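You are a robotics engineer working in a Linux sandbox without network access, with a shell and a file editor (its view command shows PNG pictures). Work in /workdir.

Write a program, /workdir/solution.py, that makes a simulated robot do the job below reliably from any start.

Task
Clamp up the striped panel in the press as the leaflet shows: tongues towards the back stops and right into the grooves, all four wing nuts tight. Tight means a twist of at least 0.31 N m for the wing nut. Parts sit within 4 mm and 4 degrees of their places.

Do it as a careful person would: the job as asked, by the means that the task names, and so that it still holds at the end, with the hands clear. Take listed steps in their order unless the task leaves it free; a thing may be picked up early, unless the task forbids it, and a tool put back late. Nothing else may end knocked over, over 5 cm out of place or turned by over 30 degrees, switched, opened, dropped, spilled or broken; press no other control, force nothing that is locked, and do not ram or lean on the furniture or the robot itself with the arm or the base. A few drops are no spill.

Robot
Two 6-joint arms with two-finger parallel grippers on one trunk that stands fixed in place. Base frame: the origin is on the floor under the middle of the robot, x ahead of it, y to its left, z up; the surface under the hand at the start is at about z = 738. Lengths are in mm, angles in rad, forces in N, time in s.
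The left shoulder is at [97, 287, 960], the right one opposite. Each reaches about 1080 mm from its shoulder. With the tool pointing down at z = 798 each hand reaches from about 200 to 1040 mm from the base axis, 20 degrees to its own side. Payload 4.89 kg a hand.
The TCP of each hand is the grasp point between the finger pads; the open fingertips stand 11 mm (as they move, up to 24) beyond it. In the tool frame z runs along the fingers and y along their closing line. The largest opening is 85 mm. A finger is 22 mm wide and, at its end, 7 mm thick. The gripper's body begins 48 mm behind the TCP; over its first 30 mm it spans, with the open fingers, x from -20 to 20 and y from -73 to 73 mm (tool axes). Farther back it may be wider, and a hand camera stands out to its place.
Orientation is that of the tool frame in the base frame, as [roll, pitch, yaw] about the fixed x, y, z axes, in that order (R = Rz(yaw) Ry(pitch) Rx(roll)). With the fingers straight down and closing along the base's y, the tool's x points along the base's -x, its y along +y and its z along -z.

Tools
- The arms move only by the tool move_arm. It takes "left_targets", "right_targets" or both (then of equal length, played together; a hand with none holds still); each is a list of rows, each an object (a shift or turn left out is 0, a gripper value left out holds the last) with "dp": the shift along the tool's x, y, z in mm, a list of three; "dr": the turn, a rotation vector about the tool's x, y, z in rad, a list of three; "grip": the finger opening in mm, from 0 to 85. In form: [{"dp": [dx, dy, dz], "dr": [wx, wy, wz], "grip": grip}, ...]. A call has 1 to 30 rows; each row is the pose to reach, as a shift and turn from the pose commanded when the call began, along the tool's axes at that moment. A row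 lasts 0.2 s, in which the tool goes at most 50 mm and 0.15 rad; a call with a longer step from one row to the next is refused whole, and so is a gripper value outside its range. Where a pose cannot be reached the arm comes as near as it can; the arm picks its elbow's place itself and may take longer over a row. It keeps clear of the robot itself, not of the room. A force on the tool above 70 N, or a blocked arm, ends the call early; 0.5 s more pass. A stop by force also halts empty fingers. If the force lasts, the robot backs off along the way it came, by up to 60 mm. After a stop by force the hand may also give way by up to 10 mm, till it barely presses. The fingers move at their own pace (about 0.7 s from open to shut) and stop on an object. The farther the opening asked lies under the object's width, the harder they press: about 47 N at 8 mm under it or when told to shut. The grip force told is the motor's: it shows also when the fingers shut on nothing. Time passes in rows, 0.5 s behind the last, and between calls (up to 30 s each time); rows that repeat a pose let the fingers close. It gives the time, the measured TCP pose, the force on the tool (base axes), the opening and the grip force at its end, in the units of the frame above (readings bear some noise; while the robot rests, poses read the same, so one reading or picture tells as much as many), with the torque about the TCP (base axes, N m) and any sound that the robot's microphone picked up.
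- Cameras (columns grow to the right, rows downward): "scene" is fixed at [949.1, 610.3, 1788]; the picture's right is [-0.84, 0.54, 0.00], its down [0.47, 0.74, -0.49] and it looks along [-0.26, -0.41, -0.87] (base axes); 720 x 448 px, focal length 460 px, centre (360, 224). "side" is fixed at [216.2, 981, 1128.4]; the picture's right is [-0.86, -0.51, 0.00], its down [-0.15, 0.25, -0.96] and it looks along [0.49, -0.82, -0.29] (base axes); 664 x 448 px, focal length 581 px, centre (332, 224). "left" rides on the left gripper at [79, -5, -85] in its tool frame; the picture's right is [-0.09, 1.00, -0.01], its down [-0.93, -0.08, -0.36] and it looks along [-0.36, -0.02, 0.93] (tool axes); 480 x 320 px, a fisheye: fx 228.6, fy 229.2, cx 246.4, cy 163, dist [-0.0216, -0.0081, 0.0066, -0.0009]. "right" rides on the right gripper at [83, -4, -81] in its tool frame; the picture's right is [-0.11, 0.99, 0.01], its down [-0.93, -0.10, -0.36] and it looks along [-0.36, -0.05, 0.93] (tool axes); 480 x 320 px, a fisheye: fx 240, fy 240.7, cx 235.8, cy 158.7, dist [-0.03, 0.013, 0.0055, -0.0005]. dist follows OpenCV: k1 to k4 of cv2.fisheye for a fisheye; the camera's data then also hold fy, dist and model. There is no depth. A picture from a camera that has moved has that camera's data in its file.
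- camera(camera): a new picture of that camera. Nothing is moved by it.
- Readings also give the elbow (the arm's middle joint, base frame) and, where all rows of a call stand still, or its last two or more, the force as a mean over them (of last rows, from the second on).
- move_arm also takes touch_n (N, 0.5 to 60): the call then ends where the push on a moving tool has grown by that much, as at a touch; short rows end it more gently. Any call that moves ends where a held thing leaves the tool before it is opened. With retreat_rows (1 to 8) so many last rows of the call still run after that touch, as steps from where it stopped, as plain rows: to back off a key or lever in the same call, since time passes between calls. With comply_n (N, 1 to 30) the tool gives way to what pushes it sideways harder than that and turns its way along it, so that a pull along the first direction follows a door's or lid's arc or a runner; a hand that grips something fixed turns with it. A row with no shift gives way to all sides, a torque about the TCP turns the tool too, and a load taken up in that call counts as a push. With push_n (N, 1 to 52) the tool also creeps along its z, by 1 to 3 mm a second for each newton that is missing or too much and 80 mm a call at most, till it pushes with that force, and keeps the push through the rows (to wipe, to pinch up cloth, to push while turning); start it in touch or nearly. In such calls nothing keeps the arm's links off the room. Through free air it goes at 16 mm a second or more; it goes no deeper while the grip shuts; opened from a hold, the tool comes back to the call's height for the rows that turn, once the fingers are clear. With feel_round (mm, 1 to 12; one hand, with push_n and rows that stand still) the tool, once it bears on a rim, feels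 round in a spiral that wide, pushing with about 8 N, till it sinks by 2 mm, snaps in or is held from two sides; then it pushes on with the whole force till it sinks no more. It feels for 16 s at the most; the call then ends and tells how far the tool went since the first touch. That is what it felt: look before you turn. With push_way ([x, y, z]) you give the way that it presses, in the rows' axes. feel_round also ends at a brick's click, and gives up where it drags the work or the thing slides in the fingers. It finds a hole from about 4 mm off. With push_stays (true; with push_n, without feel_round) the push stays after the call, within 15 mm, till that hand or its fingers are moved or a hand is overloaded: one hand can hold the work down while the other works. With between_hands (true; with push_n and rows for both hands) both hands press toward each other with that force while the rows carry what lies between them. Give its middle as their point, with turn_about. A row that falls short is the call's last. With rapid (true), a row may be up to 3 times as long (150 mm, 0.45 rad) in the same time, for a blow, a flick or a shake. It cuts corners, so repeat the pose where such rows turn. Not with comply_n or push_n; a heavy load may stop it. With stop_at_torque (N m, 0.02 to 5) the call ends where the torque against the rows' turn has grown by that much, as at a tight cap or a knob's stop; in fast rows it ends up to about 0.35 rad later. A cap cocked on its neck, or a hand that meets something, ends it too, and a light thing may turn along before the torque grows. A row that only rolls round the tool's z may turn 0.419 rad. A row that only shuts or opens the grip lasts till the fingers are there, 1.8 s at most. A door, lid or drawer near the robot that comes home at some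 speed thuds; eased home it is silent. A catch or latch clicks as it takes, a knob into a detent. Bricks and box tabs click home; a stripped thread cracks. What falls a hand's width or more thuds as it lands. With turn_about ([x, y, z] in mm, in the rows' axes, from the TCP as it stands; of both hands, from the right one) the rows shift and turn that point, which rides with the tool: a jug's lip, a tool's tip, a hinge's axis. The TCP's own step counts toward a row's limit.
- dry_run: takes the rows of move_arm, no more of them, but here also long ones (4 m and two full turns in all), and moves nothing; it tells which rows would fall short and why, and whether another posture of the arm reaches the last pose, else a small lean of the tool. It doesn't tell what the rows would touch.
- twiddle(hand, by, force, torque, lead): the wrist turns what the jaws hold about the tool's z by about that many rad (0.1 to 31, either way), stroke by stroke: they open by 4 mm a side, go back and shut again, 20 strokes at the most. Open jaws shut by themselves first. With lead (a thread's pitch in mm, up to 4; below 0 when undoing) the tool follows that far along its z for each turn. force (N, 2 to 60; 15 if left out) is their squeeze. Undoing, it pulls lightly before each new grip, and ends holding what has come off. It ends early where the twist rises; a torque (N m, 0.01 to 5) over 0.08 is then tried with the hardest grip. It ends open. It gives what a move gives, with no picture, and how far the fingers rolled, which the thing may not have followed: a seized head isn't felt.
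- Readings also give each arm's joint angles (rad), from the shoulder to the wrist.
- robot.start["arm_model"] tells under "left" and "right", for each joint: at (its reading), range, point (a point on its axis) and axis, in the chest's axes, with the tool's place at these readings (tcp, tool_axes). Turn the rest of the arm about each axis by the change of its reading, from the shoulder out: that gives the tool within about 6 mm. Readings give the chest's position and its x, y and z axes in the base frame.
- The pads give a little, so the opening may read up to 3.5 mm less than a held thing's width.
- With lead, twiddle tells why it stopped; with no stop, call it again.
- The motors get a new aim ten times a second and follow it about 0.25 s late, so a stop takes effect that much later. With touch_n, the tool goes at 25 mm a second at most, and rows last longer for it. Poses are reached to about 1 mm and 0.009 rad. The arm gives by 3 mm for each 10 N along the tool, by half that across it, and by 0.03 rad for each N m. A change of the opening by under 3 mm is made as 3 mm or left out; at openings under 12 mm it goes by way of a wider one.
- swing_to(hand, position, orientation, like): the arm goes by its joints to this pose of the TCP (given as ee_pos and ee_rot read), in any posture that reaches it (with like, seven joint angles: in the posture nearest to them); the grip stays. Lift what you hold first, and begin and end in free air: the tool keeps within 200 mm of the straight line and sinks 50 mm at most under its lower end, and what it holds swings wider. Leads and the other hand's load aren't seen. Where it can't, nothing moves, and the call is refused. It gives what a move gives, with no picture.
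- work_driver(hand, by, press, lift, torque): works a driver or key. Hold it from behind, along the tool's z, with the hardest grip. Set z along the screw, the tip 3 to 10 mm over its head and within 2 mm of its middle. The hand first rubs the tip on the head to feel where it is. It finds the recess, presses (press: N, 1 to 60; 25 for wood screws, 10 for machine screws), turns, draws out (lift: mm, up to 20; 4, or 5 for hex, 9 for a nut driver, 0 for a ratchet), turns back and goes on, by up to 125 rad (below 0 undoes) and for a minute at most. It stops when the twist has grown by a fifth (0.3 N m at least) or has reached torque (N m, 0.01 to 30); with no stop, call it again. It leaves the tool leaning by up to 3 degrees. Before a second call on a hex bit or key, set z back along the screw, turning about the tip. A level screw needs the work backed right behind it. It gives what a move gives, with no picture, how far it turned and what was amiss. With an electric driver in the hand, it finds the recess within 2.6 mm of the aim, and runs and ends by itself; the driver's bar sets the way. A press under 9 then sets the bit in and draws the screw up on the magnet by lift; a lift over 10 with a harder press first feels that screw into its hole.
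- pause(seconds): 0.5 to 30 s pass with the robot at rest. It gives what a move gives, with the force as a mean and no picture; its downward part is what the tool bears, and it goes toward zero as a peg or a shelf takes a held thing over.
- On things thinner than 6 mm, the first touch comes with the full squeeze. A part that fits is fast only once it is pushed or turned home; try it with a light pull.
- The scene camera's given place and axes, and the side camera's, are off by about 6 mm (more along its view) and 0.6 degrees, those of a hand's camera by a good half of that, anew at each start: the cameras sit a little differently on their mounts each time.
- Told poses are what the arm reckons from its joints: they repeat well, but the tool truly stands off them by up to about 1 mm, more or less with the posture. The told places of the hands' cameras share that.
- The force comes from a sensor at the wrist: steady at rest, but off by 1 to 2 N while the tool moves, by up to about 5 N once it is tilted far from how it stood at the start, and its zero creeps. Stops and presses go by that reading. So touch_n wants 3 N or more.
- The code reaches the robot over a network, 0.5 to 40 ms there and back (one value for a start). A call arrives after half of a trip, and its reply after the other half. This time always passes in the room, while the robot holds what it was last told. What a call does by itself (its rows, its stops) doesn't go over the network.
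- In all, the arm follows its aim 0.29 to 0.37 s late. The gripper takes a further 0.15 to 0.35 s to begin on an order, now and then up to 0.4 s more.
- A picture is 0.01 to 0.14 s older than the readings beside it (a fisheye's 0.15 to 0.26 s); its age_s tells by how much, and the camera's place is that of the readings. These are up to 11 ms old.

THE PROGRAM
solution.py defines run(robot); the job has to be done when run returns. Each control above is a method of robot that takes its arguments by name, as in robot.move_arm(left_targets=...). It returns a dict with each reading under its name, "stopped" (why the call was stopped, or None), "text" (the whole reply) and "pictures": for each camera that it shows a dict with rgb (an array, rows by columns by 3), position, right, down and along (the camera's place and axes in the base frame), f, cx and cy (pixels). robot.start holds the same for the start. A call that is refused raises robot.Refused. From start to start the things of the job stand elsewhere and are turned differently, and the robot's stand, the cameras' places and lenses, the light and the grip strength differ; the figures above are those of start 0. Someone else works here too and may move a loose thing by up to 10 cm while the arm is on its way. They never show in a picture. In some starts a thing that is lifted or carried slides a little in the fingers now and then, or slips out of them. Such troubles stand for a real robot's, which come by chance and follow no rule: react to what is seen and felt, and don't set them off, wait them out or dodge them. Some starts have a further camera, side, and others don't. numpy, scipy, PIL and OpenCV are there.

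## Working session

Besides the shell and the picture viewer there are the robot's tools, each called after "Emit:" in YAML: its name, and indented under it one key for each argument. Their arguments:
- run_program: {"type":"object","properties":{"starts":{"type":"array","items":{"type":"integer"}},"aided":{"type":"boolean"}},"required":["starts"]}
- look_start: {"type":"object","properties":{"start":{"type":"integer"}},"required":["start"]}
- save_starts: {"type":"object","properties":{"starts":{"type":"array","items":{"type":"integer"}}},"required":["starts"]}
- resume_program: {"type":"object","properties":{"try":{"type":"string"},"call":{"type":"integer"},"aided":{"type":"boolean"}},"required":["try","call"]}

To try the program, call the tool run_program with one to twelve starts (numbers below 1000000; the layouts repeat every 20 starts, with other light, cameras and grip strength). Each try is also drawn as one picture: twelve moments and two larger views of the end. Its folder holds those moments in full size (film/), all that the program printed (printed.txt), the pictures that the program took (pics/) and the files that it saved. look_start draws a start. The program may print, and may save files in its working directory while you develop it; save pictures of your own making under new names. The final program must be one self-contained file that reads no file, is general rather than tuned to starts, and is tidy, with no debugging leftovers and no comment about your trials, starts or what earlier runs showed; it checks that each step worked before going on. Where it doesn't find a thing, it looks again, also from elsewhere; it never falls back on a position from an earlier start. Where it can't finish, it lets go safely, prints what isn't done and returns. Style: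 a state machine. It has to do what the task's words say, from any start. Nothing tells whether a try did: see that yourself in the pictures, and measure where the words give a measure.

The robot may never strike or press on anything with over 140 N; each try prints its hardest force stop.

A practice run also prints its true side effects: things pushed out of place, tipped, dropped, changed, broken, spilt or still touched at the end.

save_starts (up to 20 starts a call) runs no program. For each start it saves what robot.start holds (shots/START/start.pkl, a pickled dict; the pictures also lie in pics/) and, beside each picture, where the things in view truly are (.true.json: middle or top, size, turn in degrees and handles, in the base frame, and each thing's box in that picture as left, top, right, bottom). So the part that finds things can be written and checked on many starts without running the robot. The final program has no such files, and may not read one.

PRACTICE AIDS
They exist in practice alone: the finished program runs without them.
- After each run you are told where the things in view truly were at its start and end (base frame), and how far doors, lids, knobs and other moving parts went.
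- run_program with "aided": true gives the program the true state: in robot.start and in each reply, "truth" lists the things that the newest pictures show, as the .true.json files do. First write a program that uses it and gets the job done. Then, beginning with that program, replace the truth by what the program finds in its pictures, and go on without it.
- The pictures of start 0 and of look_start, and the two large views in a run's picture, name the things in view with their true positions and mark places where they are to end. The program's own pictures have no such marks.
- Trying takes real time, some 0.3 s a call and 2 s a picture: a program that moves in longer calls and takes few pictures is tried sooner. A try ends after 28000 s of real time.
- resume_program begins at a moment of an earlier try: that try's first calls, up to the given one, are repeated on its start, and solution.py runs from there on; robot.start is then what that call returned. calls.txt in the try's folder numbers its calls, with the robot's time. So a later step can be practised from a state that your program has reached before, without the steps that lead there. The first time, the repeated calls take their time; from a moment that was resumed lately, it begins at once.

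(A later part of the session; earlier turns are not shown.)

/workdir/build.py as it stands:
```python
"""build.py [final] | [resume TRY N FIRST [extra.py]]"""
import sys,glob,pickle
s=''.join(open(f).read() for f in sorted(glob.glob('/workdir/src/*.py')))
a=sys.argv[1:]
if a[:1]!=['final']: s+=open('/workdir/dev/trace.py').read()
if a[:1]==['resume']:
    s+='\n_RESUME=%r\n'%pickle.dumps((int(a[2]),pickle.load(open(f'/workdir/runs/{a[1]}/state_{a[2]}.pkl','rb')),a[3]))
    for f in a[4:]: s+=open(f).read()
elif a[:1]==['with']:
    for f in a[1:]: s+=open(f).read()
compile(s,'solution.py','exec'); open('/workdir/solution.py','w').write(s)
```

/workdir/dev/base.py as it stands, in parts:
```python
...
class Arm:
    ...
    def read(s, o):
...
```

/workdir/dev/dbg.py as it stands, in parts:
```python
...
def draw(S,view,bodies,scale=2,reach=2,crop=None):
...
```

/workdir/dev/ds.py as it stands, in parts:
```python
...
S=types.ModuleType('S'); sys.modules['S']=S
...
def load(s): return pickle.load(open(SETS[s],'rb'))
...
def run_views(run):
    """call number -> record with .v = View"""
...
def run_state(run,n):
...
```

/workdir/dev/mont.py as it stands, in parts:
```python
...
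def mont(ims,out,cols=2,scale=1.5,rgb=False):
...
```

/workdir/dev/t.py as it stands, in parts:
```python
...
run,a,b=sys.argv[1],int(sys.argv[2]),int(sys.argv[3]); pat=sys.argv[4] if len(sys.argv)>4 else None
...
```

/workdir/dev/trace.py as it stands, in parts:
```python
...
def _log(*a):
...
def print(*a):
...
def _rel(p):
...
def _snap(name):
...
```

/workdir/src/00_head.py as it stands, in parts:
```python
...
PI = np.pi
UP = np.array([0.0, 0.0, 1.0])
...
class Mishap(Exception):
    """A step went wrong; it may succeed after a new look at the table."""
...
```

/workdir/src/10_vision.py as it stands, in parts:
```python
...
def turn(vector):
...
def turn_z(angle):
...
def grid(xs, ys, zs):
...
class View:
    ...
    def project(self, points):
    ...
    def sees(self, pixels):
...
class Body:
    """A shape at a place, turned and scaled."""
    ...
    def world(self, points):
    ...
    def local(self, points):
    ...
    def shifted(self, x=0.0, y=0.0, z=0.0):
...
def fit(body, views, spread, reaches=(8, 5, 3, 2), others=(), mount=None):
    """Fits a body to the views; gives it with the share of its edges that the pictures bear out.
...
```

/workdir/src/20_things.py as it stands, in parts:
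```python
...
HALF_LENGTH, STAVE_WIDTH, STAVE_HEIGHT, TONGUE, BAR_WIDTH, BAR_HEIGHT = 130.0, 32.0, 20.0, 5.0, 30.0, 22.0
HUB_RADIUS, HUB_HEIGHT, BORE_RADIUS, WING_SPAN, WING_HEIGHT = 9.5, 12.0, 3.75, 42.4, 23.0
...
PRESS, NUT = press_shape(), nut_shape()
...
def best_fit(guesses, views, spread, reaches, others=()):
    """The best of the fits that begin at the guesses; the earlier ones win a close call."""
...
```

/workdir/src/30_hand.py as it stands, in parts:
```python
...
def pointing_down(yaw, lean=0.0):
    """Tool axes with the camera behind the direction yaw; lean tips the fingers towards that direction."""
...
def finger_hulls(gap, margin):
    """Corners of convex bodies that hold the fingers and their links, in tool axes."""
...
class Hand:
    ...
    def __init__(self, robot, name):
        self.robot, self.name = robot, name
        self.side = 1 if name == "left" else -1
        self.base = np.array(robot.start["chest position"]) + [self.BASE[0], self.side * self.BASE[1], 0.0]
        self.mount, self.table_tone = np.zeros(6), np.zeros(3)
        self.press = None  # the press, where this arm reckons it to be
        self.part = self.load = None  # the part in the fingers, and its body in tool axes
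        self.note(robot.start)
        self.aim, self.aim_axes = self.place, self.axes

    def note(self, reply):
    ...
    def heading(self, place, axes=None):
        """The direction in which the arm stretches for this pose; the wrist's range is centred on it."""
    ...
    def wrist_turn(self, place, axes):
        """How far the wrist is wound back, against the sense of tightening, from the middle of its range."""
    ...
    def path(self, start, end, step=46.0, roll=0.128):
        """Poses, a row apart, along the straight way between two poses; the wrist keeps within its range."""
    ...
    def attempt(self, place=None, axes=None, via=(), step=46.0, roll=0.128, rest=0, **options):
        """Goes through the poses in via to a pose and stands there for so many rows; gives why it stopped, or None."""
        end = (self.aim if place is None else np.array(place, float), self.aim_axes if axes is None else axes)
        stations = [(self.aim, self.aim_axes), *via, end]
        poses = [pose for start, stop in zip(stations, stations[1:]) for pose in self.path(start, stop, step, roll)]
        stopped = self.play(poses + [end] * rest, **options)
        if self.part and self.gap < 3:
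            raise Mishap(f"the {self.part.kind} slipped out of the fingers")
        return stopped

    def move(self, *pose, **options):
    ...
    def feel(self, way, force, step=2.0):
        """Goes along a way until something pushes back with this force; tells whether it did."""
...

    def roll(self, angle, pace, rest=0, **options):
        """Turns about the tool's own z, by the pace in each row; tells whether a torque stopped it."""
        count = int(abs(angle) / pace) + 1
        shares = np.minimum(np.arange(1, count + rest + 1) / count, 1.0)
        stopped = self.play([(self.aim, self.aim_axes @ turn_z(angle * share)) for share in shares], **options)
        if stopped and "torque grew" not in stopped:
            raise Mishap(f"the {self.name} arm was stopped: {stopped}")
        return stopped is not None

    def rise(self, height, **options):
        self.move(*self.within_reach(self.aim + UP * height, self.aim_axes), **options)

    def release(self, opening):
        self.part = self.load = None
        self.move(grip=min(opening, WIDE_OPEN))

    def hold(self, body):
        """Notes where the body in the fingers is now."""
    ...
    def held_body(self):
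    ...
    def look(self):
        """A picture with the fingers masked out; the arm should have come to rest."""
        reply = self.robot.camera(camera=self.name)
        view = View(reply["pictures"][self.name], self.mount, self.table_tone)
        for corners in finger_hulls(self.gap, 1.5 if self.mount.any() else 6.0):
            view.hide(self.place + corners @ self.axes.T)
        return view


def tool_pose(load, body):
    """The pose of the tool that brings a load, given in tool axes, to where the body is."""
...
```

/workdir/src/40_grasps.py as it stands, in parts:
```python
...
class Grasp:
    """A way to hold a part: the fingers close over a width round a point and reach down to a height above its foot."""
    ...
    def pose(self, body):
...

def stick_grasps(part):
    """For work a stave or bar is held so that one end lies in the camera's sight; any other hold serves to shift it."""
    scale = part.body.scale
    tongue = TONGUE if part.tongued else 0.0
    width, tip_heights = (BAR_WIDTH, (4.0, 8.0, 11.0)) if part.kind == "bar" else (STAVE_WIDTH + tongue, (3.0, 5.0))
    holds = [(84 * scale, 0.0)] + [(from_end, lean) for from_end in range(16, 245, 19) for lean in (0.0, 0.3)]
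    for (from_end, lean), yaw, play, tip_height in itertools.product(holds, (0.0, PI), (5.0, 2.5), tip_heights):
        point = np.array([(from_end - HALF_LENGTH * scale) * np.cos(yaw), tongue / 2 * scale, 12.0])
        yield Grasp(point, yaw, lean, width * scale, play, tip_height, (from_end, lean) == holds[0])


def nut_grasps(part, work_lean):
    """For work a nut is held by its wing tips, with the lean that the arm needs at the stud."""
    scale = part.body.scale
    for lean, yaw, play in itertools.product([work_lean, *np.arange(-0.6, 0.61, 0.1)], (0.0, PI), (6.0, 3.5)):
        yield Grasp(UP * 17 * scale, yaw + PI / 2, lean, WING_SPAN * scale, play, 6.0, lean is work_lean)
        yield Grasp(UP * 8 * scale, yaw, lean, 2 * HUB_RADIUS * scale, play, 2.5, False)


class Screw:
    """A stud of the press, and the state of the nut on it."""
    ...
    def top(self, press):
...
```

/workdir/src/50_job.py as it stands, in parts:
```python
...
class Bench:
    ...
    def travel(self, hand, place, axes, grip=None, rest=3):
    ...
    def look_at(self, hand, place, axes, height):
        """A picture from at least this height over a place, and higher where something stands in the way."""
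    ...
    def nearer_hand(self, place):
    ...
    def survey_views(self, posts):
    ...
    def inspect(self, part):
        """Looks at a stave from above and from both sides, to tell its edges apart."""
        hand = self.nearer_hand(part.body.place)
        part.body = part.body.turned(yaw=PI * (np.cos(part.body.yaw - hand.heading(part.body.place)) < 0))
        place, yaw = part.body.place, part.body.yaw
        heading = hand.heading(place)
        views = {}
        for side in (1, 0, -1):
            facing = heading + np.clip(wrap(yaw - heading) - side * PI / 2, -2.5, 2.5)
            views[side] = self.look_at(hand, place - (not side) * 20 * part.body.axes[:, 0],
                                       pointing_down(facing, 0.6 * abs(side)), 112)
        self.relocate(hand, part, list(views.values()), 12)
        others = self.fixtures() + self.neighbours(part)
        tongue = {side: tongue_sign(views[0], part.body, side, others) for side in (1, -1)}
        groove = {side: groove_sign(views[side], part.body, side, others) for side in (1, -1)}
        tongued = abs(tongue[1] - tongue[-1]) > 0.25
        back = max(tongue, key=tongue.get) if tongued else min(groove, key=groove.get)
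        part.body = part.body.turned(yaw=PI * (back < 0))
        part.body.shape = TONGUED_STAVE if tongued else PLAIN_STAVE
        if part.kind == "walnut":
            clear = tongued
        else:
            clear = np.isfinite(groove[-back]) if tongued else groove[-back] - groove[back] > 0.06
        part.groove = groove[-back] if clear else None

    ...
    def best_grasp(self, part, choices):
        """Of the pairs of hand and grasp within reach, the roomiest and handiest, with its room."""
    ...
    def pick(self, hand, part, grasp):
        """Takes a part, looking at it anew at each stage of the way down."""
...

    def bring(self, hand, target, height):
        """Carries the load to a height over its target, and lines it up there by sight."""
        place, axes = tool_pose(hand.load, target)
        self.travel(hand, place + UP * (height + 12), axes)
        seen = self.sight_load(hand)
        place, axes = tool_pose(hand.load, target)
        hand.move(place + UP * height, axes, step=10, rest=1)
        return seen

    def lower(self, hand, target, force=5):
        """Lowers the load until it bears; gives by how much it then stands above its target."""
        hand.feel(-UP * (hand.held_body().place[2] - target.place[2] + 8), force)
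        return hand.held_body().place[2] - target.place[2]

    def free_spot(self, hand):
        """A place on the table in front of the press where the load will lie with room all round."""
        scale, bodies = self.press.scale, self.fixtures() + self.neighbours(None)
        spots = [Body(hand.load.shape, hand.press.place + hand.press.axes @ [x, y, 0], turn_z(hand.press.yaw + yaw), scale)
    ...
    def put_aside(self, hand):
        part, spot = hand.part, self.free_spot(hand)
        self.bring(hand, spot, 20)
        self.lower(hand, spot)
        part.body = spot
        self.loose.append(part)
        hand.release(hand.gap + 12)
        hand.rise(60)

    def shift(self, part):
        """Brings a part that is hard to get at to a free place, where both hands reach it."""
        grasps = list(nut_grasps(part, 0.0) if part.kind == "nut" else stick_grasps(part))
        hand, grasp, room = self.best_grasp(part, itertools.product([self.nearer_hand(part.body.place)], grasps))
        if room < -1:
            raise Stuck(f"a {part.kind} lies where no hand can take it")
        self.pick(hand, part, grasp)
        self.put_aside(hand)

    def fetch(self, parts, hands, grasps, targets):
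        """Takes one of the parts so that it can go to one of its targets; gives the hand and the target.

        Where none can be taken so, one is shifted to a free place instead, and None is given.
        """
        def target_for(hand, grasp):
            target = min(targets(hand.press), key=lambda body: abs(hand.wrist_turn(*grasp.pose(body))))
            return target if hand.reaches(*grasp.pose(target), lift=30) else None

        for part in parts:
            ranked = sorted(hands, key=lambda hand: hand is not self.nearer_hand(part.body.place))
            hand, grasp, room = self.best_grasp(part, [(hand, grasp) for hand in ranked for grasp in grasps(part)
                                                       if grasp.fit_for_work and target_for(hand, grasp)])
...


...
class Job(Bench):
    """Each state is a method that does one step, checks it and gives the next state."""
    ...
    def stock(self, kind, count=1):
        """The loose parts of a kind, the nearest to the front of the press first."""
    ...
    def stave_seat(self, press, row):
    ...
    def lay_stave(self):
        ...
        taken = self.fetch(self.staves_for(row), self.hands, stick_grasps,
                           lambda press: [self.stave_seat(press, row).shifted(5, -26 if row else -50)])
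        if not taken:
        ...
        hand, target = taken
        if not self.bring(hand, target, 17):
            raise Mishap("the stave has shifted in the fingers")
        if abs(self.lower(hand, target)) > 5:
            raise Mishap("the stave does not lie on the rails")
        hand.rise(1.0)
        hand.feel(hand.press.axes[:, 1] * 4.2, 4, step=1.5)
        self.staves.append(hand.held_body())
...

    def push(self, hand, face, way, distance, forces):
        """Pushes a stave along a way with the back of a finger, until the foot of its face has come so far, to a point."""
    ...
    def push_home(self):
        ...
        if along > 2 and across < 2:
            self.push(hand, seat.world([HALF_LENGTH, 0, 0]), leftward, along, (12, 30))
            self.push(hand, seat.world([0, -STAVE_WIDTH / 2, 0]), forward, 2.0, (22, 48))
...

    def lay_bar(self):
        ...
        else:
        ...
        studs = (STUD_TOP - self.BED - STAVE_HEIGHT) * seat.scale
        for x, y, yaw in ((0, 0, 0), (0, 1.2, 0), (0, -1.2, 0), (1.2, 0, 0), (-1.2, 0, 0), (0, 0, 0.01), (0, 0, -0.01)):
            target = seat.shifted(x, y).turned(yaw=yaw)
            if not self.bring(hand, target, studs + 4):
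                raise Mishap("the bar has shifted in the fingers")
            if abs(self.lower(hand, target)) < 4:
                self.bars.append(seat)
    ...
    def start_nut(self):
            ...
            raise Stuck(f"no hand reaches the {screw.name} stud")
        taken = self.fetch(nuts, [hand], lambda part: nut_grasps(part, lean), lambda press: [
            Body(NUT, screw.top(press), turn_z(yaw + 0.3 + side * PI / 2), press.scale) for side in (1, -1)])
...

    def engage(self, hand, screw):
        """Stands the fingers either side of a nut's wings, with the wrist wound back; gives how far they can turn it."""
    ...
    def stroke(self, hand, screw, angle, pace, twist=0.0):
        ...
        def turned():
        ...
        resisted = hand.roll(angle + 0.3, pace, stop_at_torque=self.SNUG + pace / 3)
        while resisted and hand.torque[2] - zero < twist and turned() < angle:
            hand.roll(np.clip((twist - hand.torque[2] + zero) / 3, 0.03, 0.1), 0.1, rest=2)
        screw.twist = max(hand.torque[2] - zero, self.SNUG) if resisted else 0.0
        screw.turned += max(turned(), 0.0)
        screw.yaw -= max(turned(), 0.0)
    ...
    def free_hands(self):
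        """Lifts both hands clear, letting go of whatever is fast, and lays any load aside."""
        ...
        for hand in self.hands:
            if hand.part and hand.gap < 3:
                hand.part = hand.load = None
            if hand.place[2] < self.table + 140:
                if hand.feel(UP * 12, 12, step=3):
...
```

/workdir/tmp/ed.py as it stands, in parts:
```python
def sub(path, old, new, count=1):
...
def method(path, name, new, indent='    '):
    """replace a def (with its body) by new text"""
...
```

```bash
cd /workdir && cat > tmp/a.py <<'E'
import sys,re,glob,numpy as np
for s in (60,61,69,68,66):
    L=open(f'/workdir/runs/017_start{s}/trace.txt').read().split('\n'); st=None
    def P(l):
        m=re.search(r'\[([^\]]*)\] F \[([^\]]*)\]',l); return np.array(m[1].split(),float),np.array(m[2].split(),float)
    o=[]
    for i,l in enumerate(L):
        if m:=re.search(r'STATE (\w+)',l):
            if len(o)>2: print(s,' | '.join(o))
            st=m[1]; o=[]; p0=None
        if st=='start_nut' and ' lower ' in l:
            p,_=P(L[i-1]); _,F=P(L[i+1])
            if p0 is None: p0=p
            d=p-p0; o.append('%.1f,%.1f z%.1f F%.0f,%.0f,%.0f'%(*d,*F))
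E
python3 tmp/a.py; python3 dev/t.py 017_start60 255 268 | cut -c1-120
```

```text
60 0.0,0.0 z0.0 F1,-2,1 | -1.5,-1.2 z0.0 F2,1,1 | -0.4,-0.3 z-1.1 F2,-2,1
60 0.0,0.0 z0.0 F-1,-1,1 | 0.6,-0.1 z1.6 F-4,-0,1 | 2.7,0.5 z1.7 F-1,-0,4 | 0.5,0.5 z1.7 F-0,-6,2 | -2.5,1.7 z1.5 F0,-1,4 | -2.4,-1.9 z1.8 F-1,0,2 | -0.7,-0.4 z-0.1 F2,2,1
61 0.0,0.0 z0.0 F-0,-0,1 | 0.4,4.8 z0.1 F0,-1,2 | -0.3,3.6 z0.2 F0,-1,1 | -0.6,1.4 z0.1 F0,1,2 | 0.6,1.2 z0.2 F0,0,0 | 1.5,2.0 z0.1 F1,-1,1 | 1.2,4.2 z0.3 F1,0,1 | -0.6,5.6 z0.3 F0,-0,2 | -1.3,4.1 z0.2 F-0,-1,1 | -0.9,0.9 z-0.2 F0,0,2 | 2.0,0.5 z0.0 F-1,1,1 | 3.5,3.3 z-0.1 F1,3,-2 | 3.6,3.1 z0.0 F3,-3,-1
69 0.0,0.0 z0.0 F0,3,0 | 1.1,0.7 z-0.5 F0,3,2 | 2.8,2.3 z-0.8 F-2,1,2 | 1.7,2.1 z-1.3 F2,-2,1 | -1.2,3.7 z0.1 F1,0,3 | -0.9,0.6 z0.2 F0,1,3 | 0.5,1.1 z0.3 F2,4,-0 | 2.7,-1.0 z-0.1 F0,0,3 | 3.1,3.0 z0.6 F-4,-2,2 | 1.9,3.9 z0.6 F4,-1,-0
69 0.0,0.0 z0.0 F1,-3,3 | -0.6,-0.6 z0.4 F-0,1,0 | 1.3,-0.0 z-0.3 F0,-4,0
68 0.0,0.0 z0.0 F-0,-1,4 | 1.9,0.0 z-0.4 F-0,-1,1 | 1.3,0.3 z-1.6 F-1,-3,2
68 0.0,0.0 z0.0 F-0,-0,2 | -2.1,-3.6 z-0.5 F0,-0,4 | 0.3,-0.7 z-2.6 F-0,-0,1
66 0.0,0.0 z0.0 F-0,0,2 | 1.0,-0.4 z0.1 F1,3,1 | 3.3,-0.8 z-1.1 F-7,8,-3
66 0.0,0.0 z0.0 F-1,-1,3 | -1.4,0.3 z0.5 F0,-0,0 | -4.5,0.2 z-1.6 F-3,2,1
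66 0.0,0.0 z0.0 F-1,-1,3 | 0.9,-0.6 z-0.4 F1,3,2 | 2.1,0.7 z-0.8 F-4,-2,2
255 . r 3 [115.18 80.84 120.51] F [-0.9 0. 1.3] Tz 0.0 gap 43.2 
256 . r 7 {touch_n: 4} [114.47 80.24 113.61] F [-1.2 0.1 1.9] Tz -0.01 gap 43.2 STOP 6 : the force on the tool changed b
256 lower -2.71
257 . r 6 [114.48 80.94 113.11] F [-4.1 -2.9 1.3] Tz 0.02 gap 43.2 
258 . r 6 {touch_n: 4} [114.38 80.85 113.11] F [-1.2 -0.2 0.1] Tz -0.03 gap 43.2 STOP 4 : the force on the tool changed 
259 . r 1 [114.38 80.85 113.21] F [-0.5 0. 1.2] Tz 0.0 gap 57.6 
259 STATE run_down
260 . r 1 [114.38 80.95 113.11] F [-0.7 0. 1.2] Tz 0.0 gap 57.6 
261 . r 4 [114.28 80.95 113.31] F [-0.6 0.2 1.1] Tz -0.02 gap 57.6 
262 . r 1 [113.39 81.36 117.11] F [-0.6 0.3 1.3] Tz -0.03 gap 57.6 
263 . r 2 [113.49 81.46 117.11] F [-0.6 0.5 1.3] Tz -0.03 gap 23.7 
264 . r 2 [113.49 81.26 116.71] F [-0.1 0.5 0.9] Tz 0.0 gap 23.7 
265 . r 11 {stop_at_torque: 0.23666666666666664} [113.78 81.05 117.01] F [-0.2 -0.2 0.9] Tz -0.01 gap 23.7 
265 stroke back left adv 3.45 half turns 1.29 twist 0.00
266 . r 1 [113.78 81.05 116.91] F [-1.5 -0.1 0.6] Tz -0.03 gap 57.6 
267 . r 10 [113.79 81.45 116.91] F [-1.1 0.2 1.2] Tz 0.0 gap 57.6 
268 . r 1 [113.88 81.15 116.01] F [-1.2 -0.1 1.7] Tz -0.02 gap 57.6 
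```

```bash
cd /workdir && grep -n "STATE start_nut" runs/017_start60/trace.txt | head -2; cat > tmp/x1.py <<'E'

def exp(job):
    from_hub = True
    for k, screw in enumerate([job.screws[1], job.screws[3], job.screws[2], job.screws[0]]):
        hand = job.right
        part = job.stock('nut')[0]
        gs = list(nut_grasps(part, 0.0))[:8]
        gs = gs[1::2] if k % 2 == 0 else gs[0::2]
        _, grasp, room = job.best_grasp(part, [(hand, g) for g in gs])
        pl, ax = grasp.pose(part.body)
        job.look_at(hand, pl - 80 * ax[:, 0], ax, 80)
        job.pick(hand, part, grasp)
        yaw = hand.heading(screw.top(hand.press))
        seat = Body(NUT, screw.top(hand.press), turn_z(0), job.press.scale)
        seat = min([seat.turned(yaw=yaw + .3 + i * PI / 2) for i in range(4)], key=lambda b: abs(hand.wrist_turn(*grasp.pose(b))))
        pl, ax = tool_pose(hand.load, seat)
        job.travel(hand, pl + UP * 30 - 80 * ax[:, 0], ax); hand.look()
        job.travel(hand, pl + UP * 16, ax); hand.look()
        _log('NOMINAL', 'hub' if k % 2 == 0 else 'wing', _rel(pl))
        offs = [(1.5, 0), (-1, 2), (0, -1), (-2.5, -1), (0, 0)]
        for dx, dy in offs[k // 2:]:
            hand.move(pl + UP * 4 + [dx, dy, 0], ax, step=8, rest=1)
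            hand.feel(-UP * 9, 3, step=1.5)
            r = job.robot.move_arm(right_targets=[{}, {}], push_n=6, feel_round=4)
            _log('TEXT', [l for l in r['text'].split('\n') if l and not l.startswith(('time', 'left', 'right_', 'chest'))], r['stopped'])
            hand.note(r); hand.aim, hand.aim_axes = hand.place, hand.axes
            hand.move(rest=1); hand.look()
            z = hand.place[2]
            hand.feel(UP * 7, 4, step=1.2)
            if hand.place[2] - z < 3:
                _log('HELD'); break
            hand.move(pl + UP * 16, ax, rest=2); hand.look()
        else:
            hand.move(pl + UP * 4, ax, step=8, rest=1)
            r = job.robot.move_arm(right_targets=[{}, {}], push_n=6, feel_round=4)
            hand.note(r); hand.aim, hand.aim_axes = hand.place, hand.axes
            hand.roll(0.6, 0.1)
            hand.feel(UP * 7, 4, step=1.2)
        nut = hand.held_body()
        screw.caught_at, screw.turned, screw.yaw = nut.place[2], 0.0, nut.yaw
        hand.release(60); hand.rise(50)
    return None
E
N=$(grep "STATE start_nut" runs/017_start60/trace.txt | head -1 | awk '{print $1}'); echo $N; sed -n "${N}p" runs/017_start60/calls.txt; python3 build.py resume 017_start60 $N exp tmp/x1.py
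```

```text
283: 241  440.9 STATE start_nut
355: 301  543.9 STATE start_nut
241
241 440.9 s move_arm
```

Emit:
resume_program:
  try: "017_start60"
  call: 241

```text
start 60: the program ran to its end; ended at 613 s after 99 calls; force stops 0; side effects: none; picture: runs/018_start60/film.png
truly, at the start (base frame, mm): grooved pine stave middle [692.0, 204.0, 748.0], turned 175.0 degrees; walnut stave middle [534.0, -286.0, 748.0], turned -4.0 degrees; middle pine stave middle [783.0, 538.0, 748.0], turned -24.0 degrees; walnut stave middle [732.0, 463.0, 748.0], turned 164.0 degrees; tongued pine stave middle [634.0, 355.0, 748.0], turned -11.0 degrees; red clamp bar middle [644.0, -177.0, 749.0], turned -7.0 degrees; red clamp bar middle [670.0, 272.0, 749.0], turned 179.0 degrees; wing nut middle [728.0, -245.0, 749.0], turned 10.0 degrees; wing nut middle [859.0, -242.0, 749.0], turned -13.0 degrees; wing nut middle [567.0, -435.0, 749.0], turned 44.0 degrees; wing nut middle [793.0, -541.0, 749.0], turned 90.0 degrees
truly, at the end (base frame, mm): grooved pine stave middle [762.0, 4.0, 785.0], turned -89.0 degrees; walnut stave middle [732.0, 4.0, 785.0], turned -89.0 degrees; middle pine stave middle [699.0, 3.0, 785.0], turned -89.0 degrees; walnut stave middle [666.0, 3.0, 785.0], turned -89.0 degrees; tongued pine stave middle [634.0, 3.0, 785.0], turned -89.0 degrees; red clamp bar middle [692.0, -78.0, 806.0], turned -179.0 degrees; red clamp bar middle [689.0, 85.0, 806.0], turned -179.0 degrees; wing nut middle [575.0, 84.0, 834.0], turned 52.0 degrees; wing nut middle [577.0, -80.0, 834.0], turned 127.0 degrees; wing nut middle [808.0, -77.0, 834.0], turned 40.0 degrees; wing nut middle [806.0, 87.0, 834.0], turned -47.0 degrees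; panel leaflet middle [1023.0, -51.0, 871.0], turned -92.0 degrees
```

```bash
cd /workdir && python3 dev/t.py 018_start60 0 400 'NOMINAL|TEXT|HELD|touch_n: [34]|push_n' | sed 's/STOP.*//' | cut -c1-100; grep TEXT runs/018_start60/trace.txt | cut -c1-400 | head -5
```

```text
258 NOMINAL hub [-113.73 82.31 112.7 ]
260 . r 6 {touch_n: 3} [-110.73 81.78 113.41] F [-0.5 -0.1 2.6] Tz 0.0 gap 19.2 
261 . r 2 {push_n: 6, feel_round: 4} [-115.23 81.34 111.71] F [-0.6 1.2 2.1] Tz 0.0 gap 19.2 the rig
261 TEXT ["", the right tool went since the first touch: [-4.3, -0.3, -1.8], 
264 . r 6 {touch_n: 4} [-115.24 81.24 111.81] F [0. 0.1 1.6] Tz -0.01 gap 19.2 
264 HELD
282 NOMINAL wing [-113.71 -81.27 115.1 ]
284 . r 6 {touch_n: 3} [-112.23 -81.31 115.91] F [-1.4 0.5 2.4] Tz -0.02 gap 43.2 
285 . r 2 {push_n: 6, feel_round: 4} [-115.04 -82.18 113.71] F [-1.2 0. 2.2] Tz -0.01 gap 43.2 the r
285 TEXT ["", the right tool went since the first touch: [-2.9, -0.9, -2.0], 
288 . r 6 {touch_n: 4} [-115.04 -82.28 113.91] F [-0.7 0. 1.1] Tz 0.02 gap 43.2 
288 HELD
306 NOMINAL hub [114.38 -81.48 113.2 ]
308 . r 6 {touch_n: 3} [113.82 -79.16 113.81] F [-1.1 0.4 2.5] Tz 0.0 gap 19.2 
309 . r 2 {push_n: 6, feel_round: 4} [114.98 -82.78 112.41] F [-0.8 0.6 1.1] Tz -0.04 gap 19.2 the r
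309 TEXT ["", the right tool went since the first touch: [1.4, -3.4, -1.5], 
312 . r 6 {touch_n: 4} [114.98 -82.78 112.71] F [-1. 0. 0.5] Tz -0.02 gap 19.2 
312 HELD
332 NOMINAL wing [113.33 80.74 114.2 ]
334 . r 6 {touch_n: 3} [111.81 82.88 114.61] F [-1.1 0.1 2.1] Tz 0.0 gap 43.2 
335 . r 2 {push_n: 6, feel_round: 4} [114.27 80.05 112.71] F [-0.5 0.6 1.5] Tz -0.02 gap 43.2 the ri
335 TEXT ["", the right tool went since the first touch: [2.6, -3.1, -1.8], 
338 . r 6 {touch_n: 4} [114.37 80.05 112.91] F [-1.2 -0.2 0.8] Tz -0.01 gap 43.2 
338 HELD
 261  478.9 TEXT ["right joints allow a turn about the tool's z of: [3.316, -2.618]", 'the right tool went since the first touch: [-4.3, -0.3, -1.8]', 'stopped in row 2 (right hand): it sank and bears again, or is held from two sides; the commanded pose is now the measured one'] stopped in row 2 (right hand): it sank and bears again, or is held from two sides; the commanded pose is now the measure
 285  521.3 TEXT ["right joints allow a turn about the tool's z of: [3.316, -2.618]", 'the right tool went since the first touch: [-2.9, -0.9, -2.0]', 'stopped in row 2 (right hand): it sank and bears again, or is held from two sides; the commanded pose is now the measured one'] stopped in row 2 (right hand): it sank and bears again, or is held from two sides; the commanded pose is now the measure
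 309  557.9 TEXT ["right joints allow a turn about the tool's z of: [3.316, -2.618]", 'the right tool went since the first touch: [1.4, -3.4, -1.5]', 'stopped in row 2 (right hand): it sank and bears again, or is held from two sides; the commanded pose is now the measured one'] stopped in row 2 (right hand): it sank and bears again, or is held from two sides; the commanded pose is now the measured
 335  607.7 TEXT ["right joints allow a turn about the tool's z of: [3.316, -2.618]", 'the right tool went since the first touch: [2.6, -3.1, -1.8]', 'stopped in row 2 (right hand): it sank and bears again, or is held from two sides; the commanded pose is now the measured one'] stopped in row 2 (right hand): it sank and bears again, or is held from two sides; the commanded pose is now the measured
```

```bash
cd /workdir
cat > tmp/a.py <<'E'
import sys,re; sys.path.insert(0,'dev')
from ds import *
ims=[]
for s in range(60,70):
    run=f'017_start{s}'; V=run_views(run)
    L=open(f'runs/{run}/trace.txt').read().split('\n')
    for i,l in enumerate(L):
        if (m:=re.match(r'\s*(\d+).*sight_load bar \w+ \[([^\]]*)\] slid \[([^\]]*)\] mrad \[([^\]]*)\]',l)):
            n=int(m[1]); r=V[n]; J=run_state(run,n); h=getattr(J,r.hand)
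            if h.press.local(r.place)[0]<-150: continue
            lp=np.array(m[2].split(),float); ax=np.diag([-1.,1,-1])
            held=S.Body(S.BAR,r.place+r.axes@lp,r.axes@S.turn(np.array(m[4].split(),float)/1e3)@ax,J.press.scale)
            p,sup=S.fit(h.press,[r.v],[1.5,1.5,1.5,0,0,.005,0],(4,2,2),[held]+J.staves+J.bars)
            side=np.sign(h.press.local(r.place)[1]); st=[[x,side*80,85] for x in(-112.4,112.4)]
            holes=sorted(h.press.local(held.world([[x,0,0] for x in(-112.4,112.4)])).tolist())
            low=[x for x in L[i:i+5] if 'lower' in x][0].split()[-1]
            print(s,n,r.hand[0],'sup %.2f'%sup,'studs shift',(h.press.local(p.world(st))-st).round(1).ravel(),'slid',np.array(m[3].split(),float)[:2],m[4].split()[2],'low',low)
V=run_views('017_start62'); J=run_state('017_start62',146); r=V[146]
b=S.Body(S.TONGUED_STAVE,r.place+r.axes@[-49.97,-2.6,26.1],r.axes@np.diag([-1.,1,-1]),J.press.scale)
mont([draw(S,r.v,[b]),draw(S,V[142].v,[])],'tmp/a.png',2,.7,True)
E
python3 tmp/a.py; python3 dev/t.py 017_start62 134 143 best_
```

```text
60 221 l sup 0.95 studs shift [0.1 0.  0.  0.1 0.  0. ] slid [-0.35  0.19] 2. low -1.36
60 237 l sup 0.98 studs shift [-0.   0.1 -0.7 -0.   0.2 -0.7] slid [-0.22  0.18] 1. low -1.25
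61 246 l sup 0.94 studs shift [ 0.2  0.1 -0.4  0.2  0.6 -0.4] slid [-0.21 -0.07] -3. low -2.57
61 262 l sup 0.93 studs shift [ 0.  -0.  -0.5  0.  -0.1 -0.5] slid [0.27 0.33] -0. low -3.16
62 282 l sup 0.94 studs shift [-0.   0.1 -0.3 -0.   0.3 -0.3] slid [-0.43  0.13] 3. low -1.92
62 298 l sup 0.97 studs shift [ 0.1  0.3 -0.5  0.1 -0.1 -0.5] slid [0.59 0.29] -2. low -1.94
63 219 l sup 0.97 studs shift [ 0.4  0.7 -0.   0.4  0.5 -0. ] slid [-0.08  0.63] 3. low -2.0
63 235 l sup 0.98 studs shift [-0.5  1.5 -2.4 -0.5  1.1 -2.4] slid [1.05 0.48] -2. low -1.61
64 227 r sup 0.95 studs shift [0.3 0.1 0.5 0.3 0.1 0.5] slid [-0.41  0.06] -1. low -1.14
64 259 r sup 0.91 studs shift [-0.1  0.  -0.7 -0.1  0.2 -0.7] slid [ 0.67 -0.09] 3. low -0.83
65 229 l sup 0.92 studs shift [ 0.3  0.4 -0.   0.3  0.5 -0. ] slid [0.16 0.19] 3. low -2.2
65 246 r sup 0.99 studs shift [ 0.3 -0.2 -0.4  0.3 -0.2 -0.4] slid [ 0.07 -0.14] -2. low -1.88
66 263 r sup 0.97 studs shift [-0.1 -0.6 -0.4 -0.1 -0.7 -0.4] slid [ 0.03 -0.  ] -3. low 26.27
66 267 r sup 0.95 studs shift [-0.2  0.1 -0.3 -0.2 -0.3 -0.3] slid [0.7  0.23] 3. low 18.19
66 271 r sup 0.97 studs shift [-0.1 -0.2 -0.5 -0.1 -0.5 -0.5] slid [ 0.61 -0.13] -3. low -2.6
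66 287 r sup 0.93 studs shift [-0.1  0.1 -1.  -0.1  0.4 -1. ] slid [ 0.03 -0.14] 4. low -1.52
67 235 r sup 0.94 studs shift [ 0.  -0.5  0.1  0.  -0.3  0.1] slid [ 0.11 -0.23] -4. low -1.79
67 267 r sup 0.97 studs shift [ 0.4 -0.2 -0.7  0.4  0.2 -0.7] slid [-0.17 -0.47] 2. low -1.81
68 216 r sup 0.97 studs shift [0.1 0.1 0.1 0.1 0.2 0.1] slid [ 0.81 -0.13] 2. low -0.55
68 233 l sup 0.92 studs shift [-0.   0.1 -0.1 -0.   0.4 -0.1] slid [-0.13  0.23] 1. low -1.37
69 231 r sup 0.91 studs shift [ 0.2 -0.1 -0.2  0.2 -0.3 -0.2] slid [-0.52 -0.2 ] 2. low -2.18
69 248 l sup 0.90 studs shift [ 0.   0.1 -0.4  0.   0.4 -0.4] slid [0.09 0.2 ] -3. low 27.61
69 252 l sup 0.93 studs shift [-0.2  0.1 -0.5 -0.2  0.3 -0.5] slid [0.54 0.15] -0. low -2.39
134 best_fit [40.35 1.66 38.53] -92.1 sup 1.00 moved [-2.44 -0.1 0. ]
134 best_grasp pine left [-49.24 2.68 25.44] [0. 0. -1.] play 5.0 room 4.0
136 best_fit [5.5 267.68 0. ] -1.7 sup 0.99 moved [-0.21 -0.02 0. ]
139 best_fit [5.57 268.03 0. ] -1.7 sup 0.97 moved [0.07 0.33 0. ]
142 best_fit [6.95 267.76 0. ] -1.7 sup 0.75 moved [1.28 -0.27 0. ]
```

View /workdir/tmp/a.png

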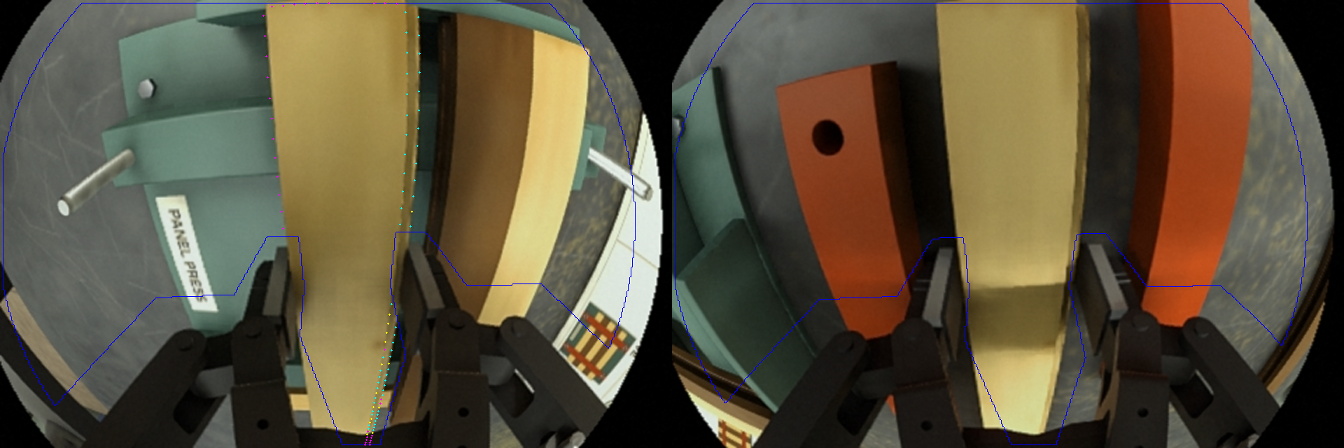

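```bash
cd /workdir && cat > tmp/e2.py <<'E'
from ed import *
method(H,'roll','''
    def roll(self, angle, pace, rest=0, **options):
        """Turns about the tool's own z, by the pace in each row; tells whether a torque stopped it."""
        count = int(abs(angle) / pace) + 1
        shares = np.minimum(np.arange(1, count + rest + 1) / count, 1.0)
        stopped = self.play([(self.aim, self.aim_axes @ turn_z(angle * share)) for share in shares], **options) or ""
        if stopped and "torque grew" not in stopped and "left the tool" not in stopped:
            raise Mishap(f"the {self.name} arm was stopped: {stopped}")
        return "torque grew" in stopped

    def feel_round(self, radius):
        """Presses down lightly and searches in a spiral until the load sinks into place."""
        self.note(self.robot.move_arm(**{f"{self.name}_targets": [{}, {}]}, push_n=6, feel_round=radius,
                                      push_way=(-UP @ self.aim_axes).tolist()))
        self.aim, self.aim_axes = self.place, self.axes
''')
sub(H,'''        for corners in finger_hulls(self.gap, 1.5 if self.mount.any() else 6.0):''','''        line = grid(np.arange(130), [0], [6]).reshape(-1, 3)
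        self.sight = line[view.sees(view.project(self.place + line @ self.axes.T)), 0].max()
        for corners in finger_hulls(self.gap, 1.5 if self.mount.any() else 6.0):''')
sub(H,'''        self.press = None  # the press''','''        self.sight = 0.0  # how far from the fingers the camera sees along a stave that they hold
        self.press = None  # the press''')
sub(H,'''        if self.part and self.gap < 3:
            raise Mishap(f"the {self.part.kind} slipped out of the fingers")''','''        if self.part and (self.gap < 10 or "left the tool" in (stopped or "")):
            kind, self.part, self.load = self.part.kind, None, None
            raise Mishap(f"the {kind} slipped out of the fingers")''')
sub(G,"def stick_grasps(part):","def stick_grasps(hand, part):")
sub(G,"holds = [(84 * scale, 0.0)]","holds = [(np.clip(hand.sight - 12, 78 * scale, 98), 0.0)]")
method(G,'nut_grasps','''
def nut_grasps(part, work_lean):
    """A nut is held by its hub or its wing tips; for work, with the lean that the arm needs at the stud."""
    scale = part.body.scale
    for lean, yaw, play in itertools.product([work_lean, *np.arange(-0.6, 0.61, 0.1)], (0.0, PI), (6.0, 3.5)):
        corner = turn_z(yaw)[:, 0] * np.clip(25 * lean, -6, 6)
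        yield Grasp(corner + UP * 8, yaw, lean, 2 * HUB_RADIUS * scale, play, 2.0, lean is work_lean)
        yield Grasp(UP * 17 * scale, yaw + PI / 2, lean, WING_SPAN * scale, play, 6.0, lean is work_lean)
''','')
sub(J,'''        grasps = list(nut_grasps(part, 0.0) if part.kind == "nut" else stick_grasps(part))
        hand, grasp, room = self.best_grasp(part, itertools.product([self.nearer_hand(part.body.place)], grasps))
''','''        hand = self.nearer_hand(part.body.place)
        grasps = nut_grasps(part, 0.0) if part.kind == "nut" else stick_grasps(hand, part)
        _, grasp, room = self.best_grasp(part, itertools.product([hand], grasps))
''')
sub(J,"for hand in ranked for grasp in grasps(part)","for hand in ranked for grasp in grasps(hand, part)")
method(J,'sight_load','''
    def sight_load(self, hand, view):
        """Sees how the part sits in the fingers, where it may have slid; gives how far that is from before."""
        held = hand.held_body()
        between_pads = abs(hand.load.axes[1]).round()
        spread = np.r_[6 - 5.3 * between_pads, 0.01 + 0.1 * between_pads, 0]
        body, support = fit(held, [view], np.minimum(spread, [1, 1, 0.1, 1, 1, 1, 0]), (4, 3, 2))
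        slid = [held.shifted(*hand.load.axes.T @ [x, 0, z]) for z in (0, 6) for x in (0, -4, 4, -8, 8, -12, 12)]
        guesses = [held] + [guess for guess in slid[1:] if view.project(guess.corners)[:, 1].min() > 8]
        other, other_support = best_fit(guesses, [view], spread, (8, 5, 3, 2))
        if max(support, other_support) < 0.55:
            raise Mishap(f"the {hand.part.kind} sits askew in the fingers")
        hand.hold(other if other_support > support + 0.08 else body)
''')
method(J,'bring','''
    def bring(self, hand, target, height):
        """Carries the load to a height over its target in the press, and lines it up there by sight."""
        place, axes = tool_pose(hand.load, target)
        self.travel(hand, place + UP * (height + 12), axes)
        view = hand.look()
        self.sight_load(hand, view)
        press, _ = fit(hand.press, [view], [1, 1, 0.5, 0, 0, 0.003, 0], (4, 2, 2), [hand.held_body(), *self.staves, *self.bars])
        above = Body(target.shape, press.world(hand.press.local(target.place)) + UP * height,
                     press.axes @ hand.press.axes.T @ target.axes, target.scale)
        hand.move(*tool_pose(hand.load, above), step=10, rest=1)
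        for _ in range(3):
            error = (above.place - hand.held_body().place) * [1, 1, 0]
            if np.linalg.norm(error) < 0.35:
                break
            hand.move(hand.aim + 0.8 * error, rest=1)
''')
sub(J,'''        self.bring(hand, spot, 20)
''','''        place, axes = tool_pose(hand.load, spot)
        self.travel(hand, place + UP * 30, axes, rest=1)
''')
sub(J,'''        if not self.bring(hand, target, 17):
            raise Mishap("the stave has shifted in the fingers")
''','''        self.bring(hand, target, 17)
''')
sub(J,".shifted(5, -26 if row",".shifted(6, -26 if row")
sub(J,"hand.press.axes[:, 1] * 4.2","hand.press.axes[:, 1] * 5.2")
sub(J,'''            if not self.bring(hand, target, studs + 4):
                raise Mishap("the bar has shifted in the fingers")
''','''            self.bring(hand, target, studs + 4)
''')
sub(J,"for x, y, yaw in ((0, 0, 0), (0, 1.2, 0), (0, -1.2, 0), (1.2, 0, 0), (-1.2, 0, 0), (0, 0, 0.01), (0, 0, -0.01)):",
"for x, y, yaw in ((0, 0, 0), (0, 0, 0), (0, 0.8, 0), (0, -0.8, 0), (0, 0, 0.008), (0, 0, -0.008), (1, 0, 0), (-1, 0, 0)):")
sub(J,"if abs(self.lower(hand, target)) < 4:","if self.lower(hand, target) < 4:")
sub(J,'''            self.push(hand, seat.world([HALF_LENGTH, 0, 0]), leftward, along, (12, 30))''','''            self.push(self.right, self.stave_seat(self.right.press, row).world([HALF_LENGTH, 0, 0]), leftward, along, (12, 30))''')
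s=open(J).read()
a=s.index("        taken = self.fetch(nuts, [hand]"); b=s.index("    def engage(")
s=s[:a]+'''        taken = self.fetch(nuts, [hand], lambda _, part: nut_grasps(part, lean), lambda press: [
            Body(NUT, screw.top(press), turn_z(yaw + quarter * PI / 2), press.scale) for quarter in range(4)])
        if not taken:
            return self.choose_step
        seat = taken[1]
        for _ in range(2):
            self.bring(hand, seat, 6)
            if self.lower(hand, seat, 3) < -7:
                continue
            hand.feel_round(4)
            nut = hand.held_body()
            if hand.feel(UP * 7, 4, step=1.2):
                screw.caught_at, screw.yaw = seat.place[2] - 1.7, nut.yaw
                hand.release(hand.gap + 14)
                return self.run_down
        raise Mishap("the nut does not take the thread")

'''+s[b:]
open(J,'w').write(s)
sub(J,'''        while resisted and hand.torque[2] - zero < twist and turned() < angle:
            hand.roll(np.clip((twist - hand.torque[2] + zero) / 3, 0.03, 0.1), 0.1, rest=2)
        screw.twist = max(hand.torque[2] - zero, self.SNUG) if resisted else 0.0
''','''        felt, step = 0.0, 0.04
        while resisted and felt < twist and turned() < angle:
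            hand.roll(step, 0.13, rest=2)
            before, felt = felt, hand.torque[2] - zero
            step = 0.12 if before > self.SNUG and 0 <= felt - before + 0.03 < 2.5 * step else 0.04
        screw.twist = max(felt, self.SNUG) if resisted else 0.0
''')
sub(J,'''            if hand.part and hand.gap < 3:
                hand.part = hand.load = None
''','')
E
cd tmp && python3 e2.py && cd .. && cat > tmp/x2.py <<'E'

def _exp(job):
    rng = np.random.default_rng(int(job.left.place[0] * 10))
    OUT = []; last = {}
    raw = job.robot.r
    class Spy:
        start = raw.start; Refused = raw.Refused
        def __getattr__(s, k):
            def f(**kw):
                o = getattr(raw, k)(**kw)
                if k == 'camera': OUT.append((_G['n'] + 1, o.get('truth')))
                return o
            return f
    job.robot.r = Spy()
    _real(job)
    hand = job.right
    spots = [(-250, -120), (-260, 40), (-60, -20), (30, 20)]
    for k, part in enumerate(job.stock('nut')):
        try:
            _, grasp, room = job.best_grasp(part, [(hand, g) for g in nut_grasps(part, 0.0)])
            job.pick(hand, part, grasp)
            p = job.press.world([*spots[k], 0]) if k < 3 else np.array([520., -420, job.table])
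            job.travel(hand, p + UP * rng.uniform(100, 140), pointing_down(rng.uniform(-1.5, 1.5), (0.0, 0.7, 0.0, 0.35)[k]))
            hand.release(60); hand.move(rest=3)
        except (Mishap, Stuck) as e: _log('X', e); job.free_hands()
    _log('MARK survey')
    job.survey_views(job.SURVEY_POSTS[0])
    nuts = []
    for n, T in OUT[-8:]:
        for t in T or []:
            if t['name'] == 'wing nut' and not any(np.linalg.norm(np.subtract(t['centre'], u['centre'])) < 6 for u in nuts): nuts.append(t)
    for t in nuts:
        _log('MARK nut', t)
        c = np.array(t['centre']); h = job.nearer_hand(c); hd = h.heading(c)
        for yaw, back, ht in ((0, 60, 130), (1.6, 0, 115), (-1.6, 0, 115), (0, 0, 70)):
            ax = pointing_down(hd + yaw)
            try: job.look_at(h, c - back * ax[:, 0], ax, ht)
            except (Mishap, Stuck) as e: _log('X', e)
    pickle.dump(OUT, open('truth.pkl', 'wb'))
    _snap('end')(job)
_real = Job.find_bearings
Job.find_bearings = _exp
E
python3 -c "
import pickle;P=pickle.load(open('runs/014_start41/P.pkl','rb'));print([t for t in P['T'] if 'nut' in str(t)][0])"; python3 build.py with tmp/x2.py
```

```text
{'name': 'walnut stave', 'centre': [757.0, -154.0, 755.0], 'size': [253.0, 36.0, 19.0], 'yaw': -3.0, 'tilt': 0, 'foot_top_z': [745.0, 764.0]}
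```

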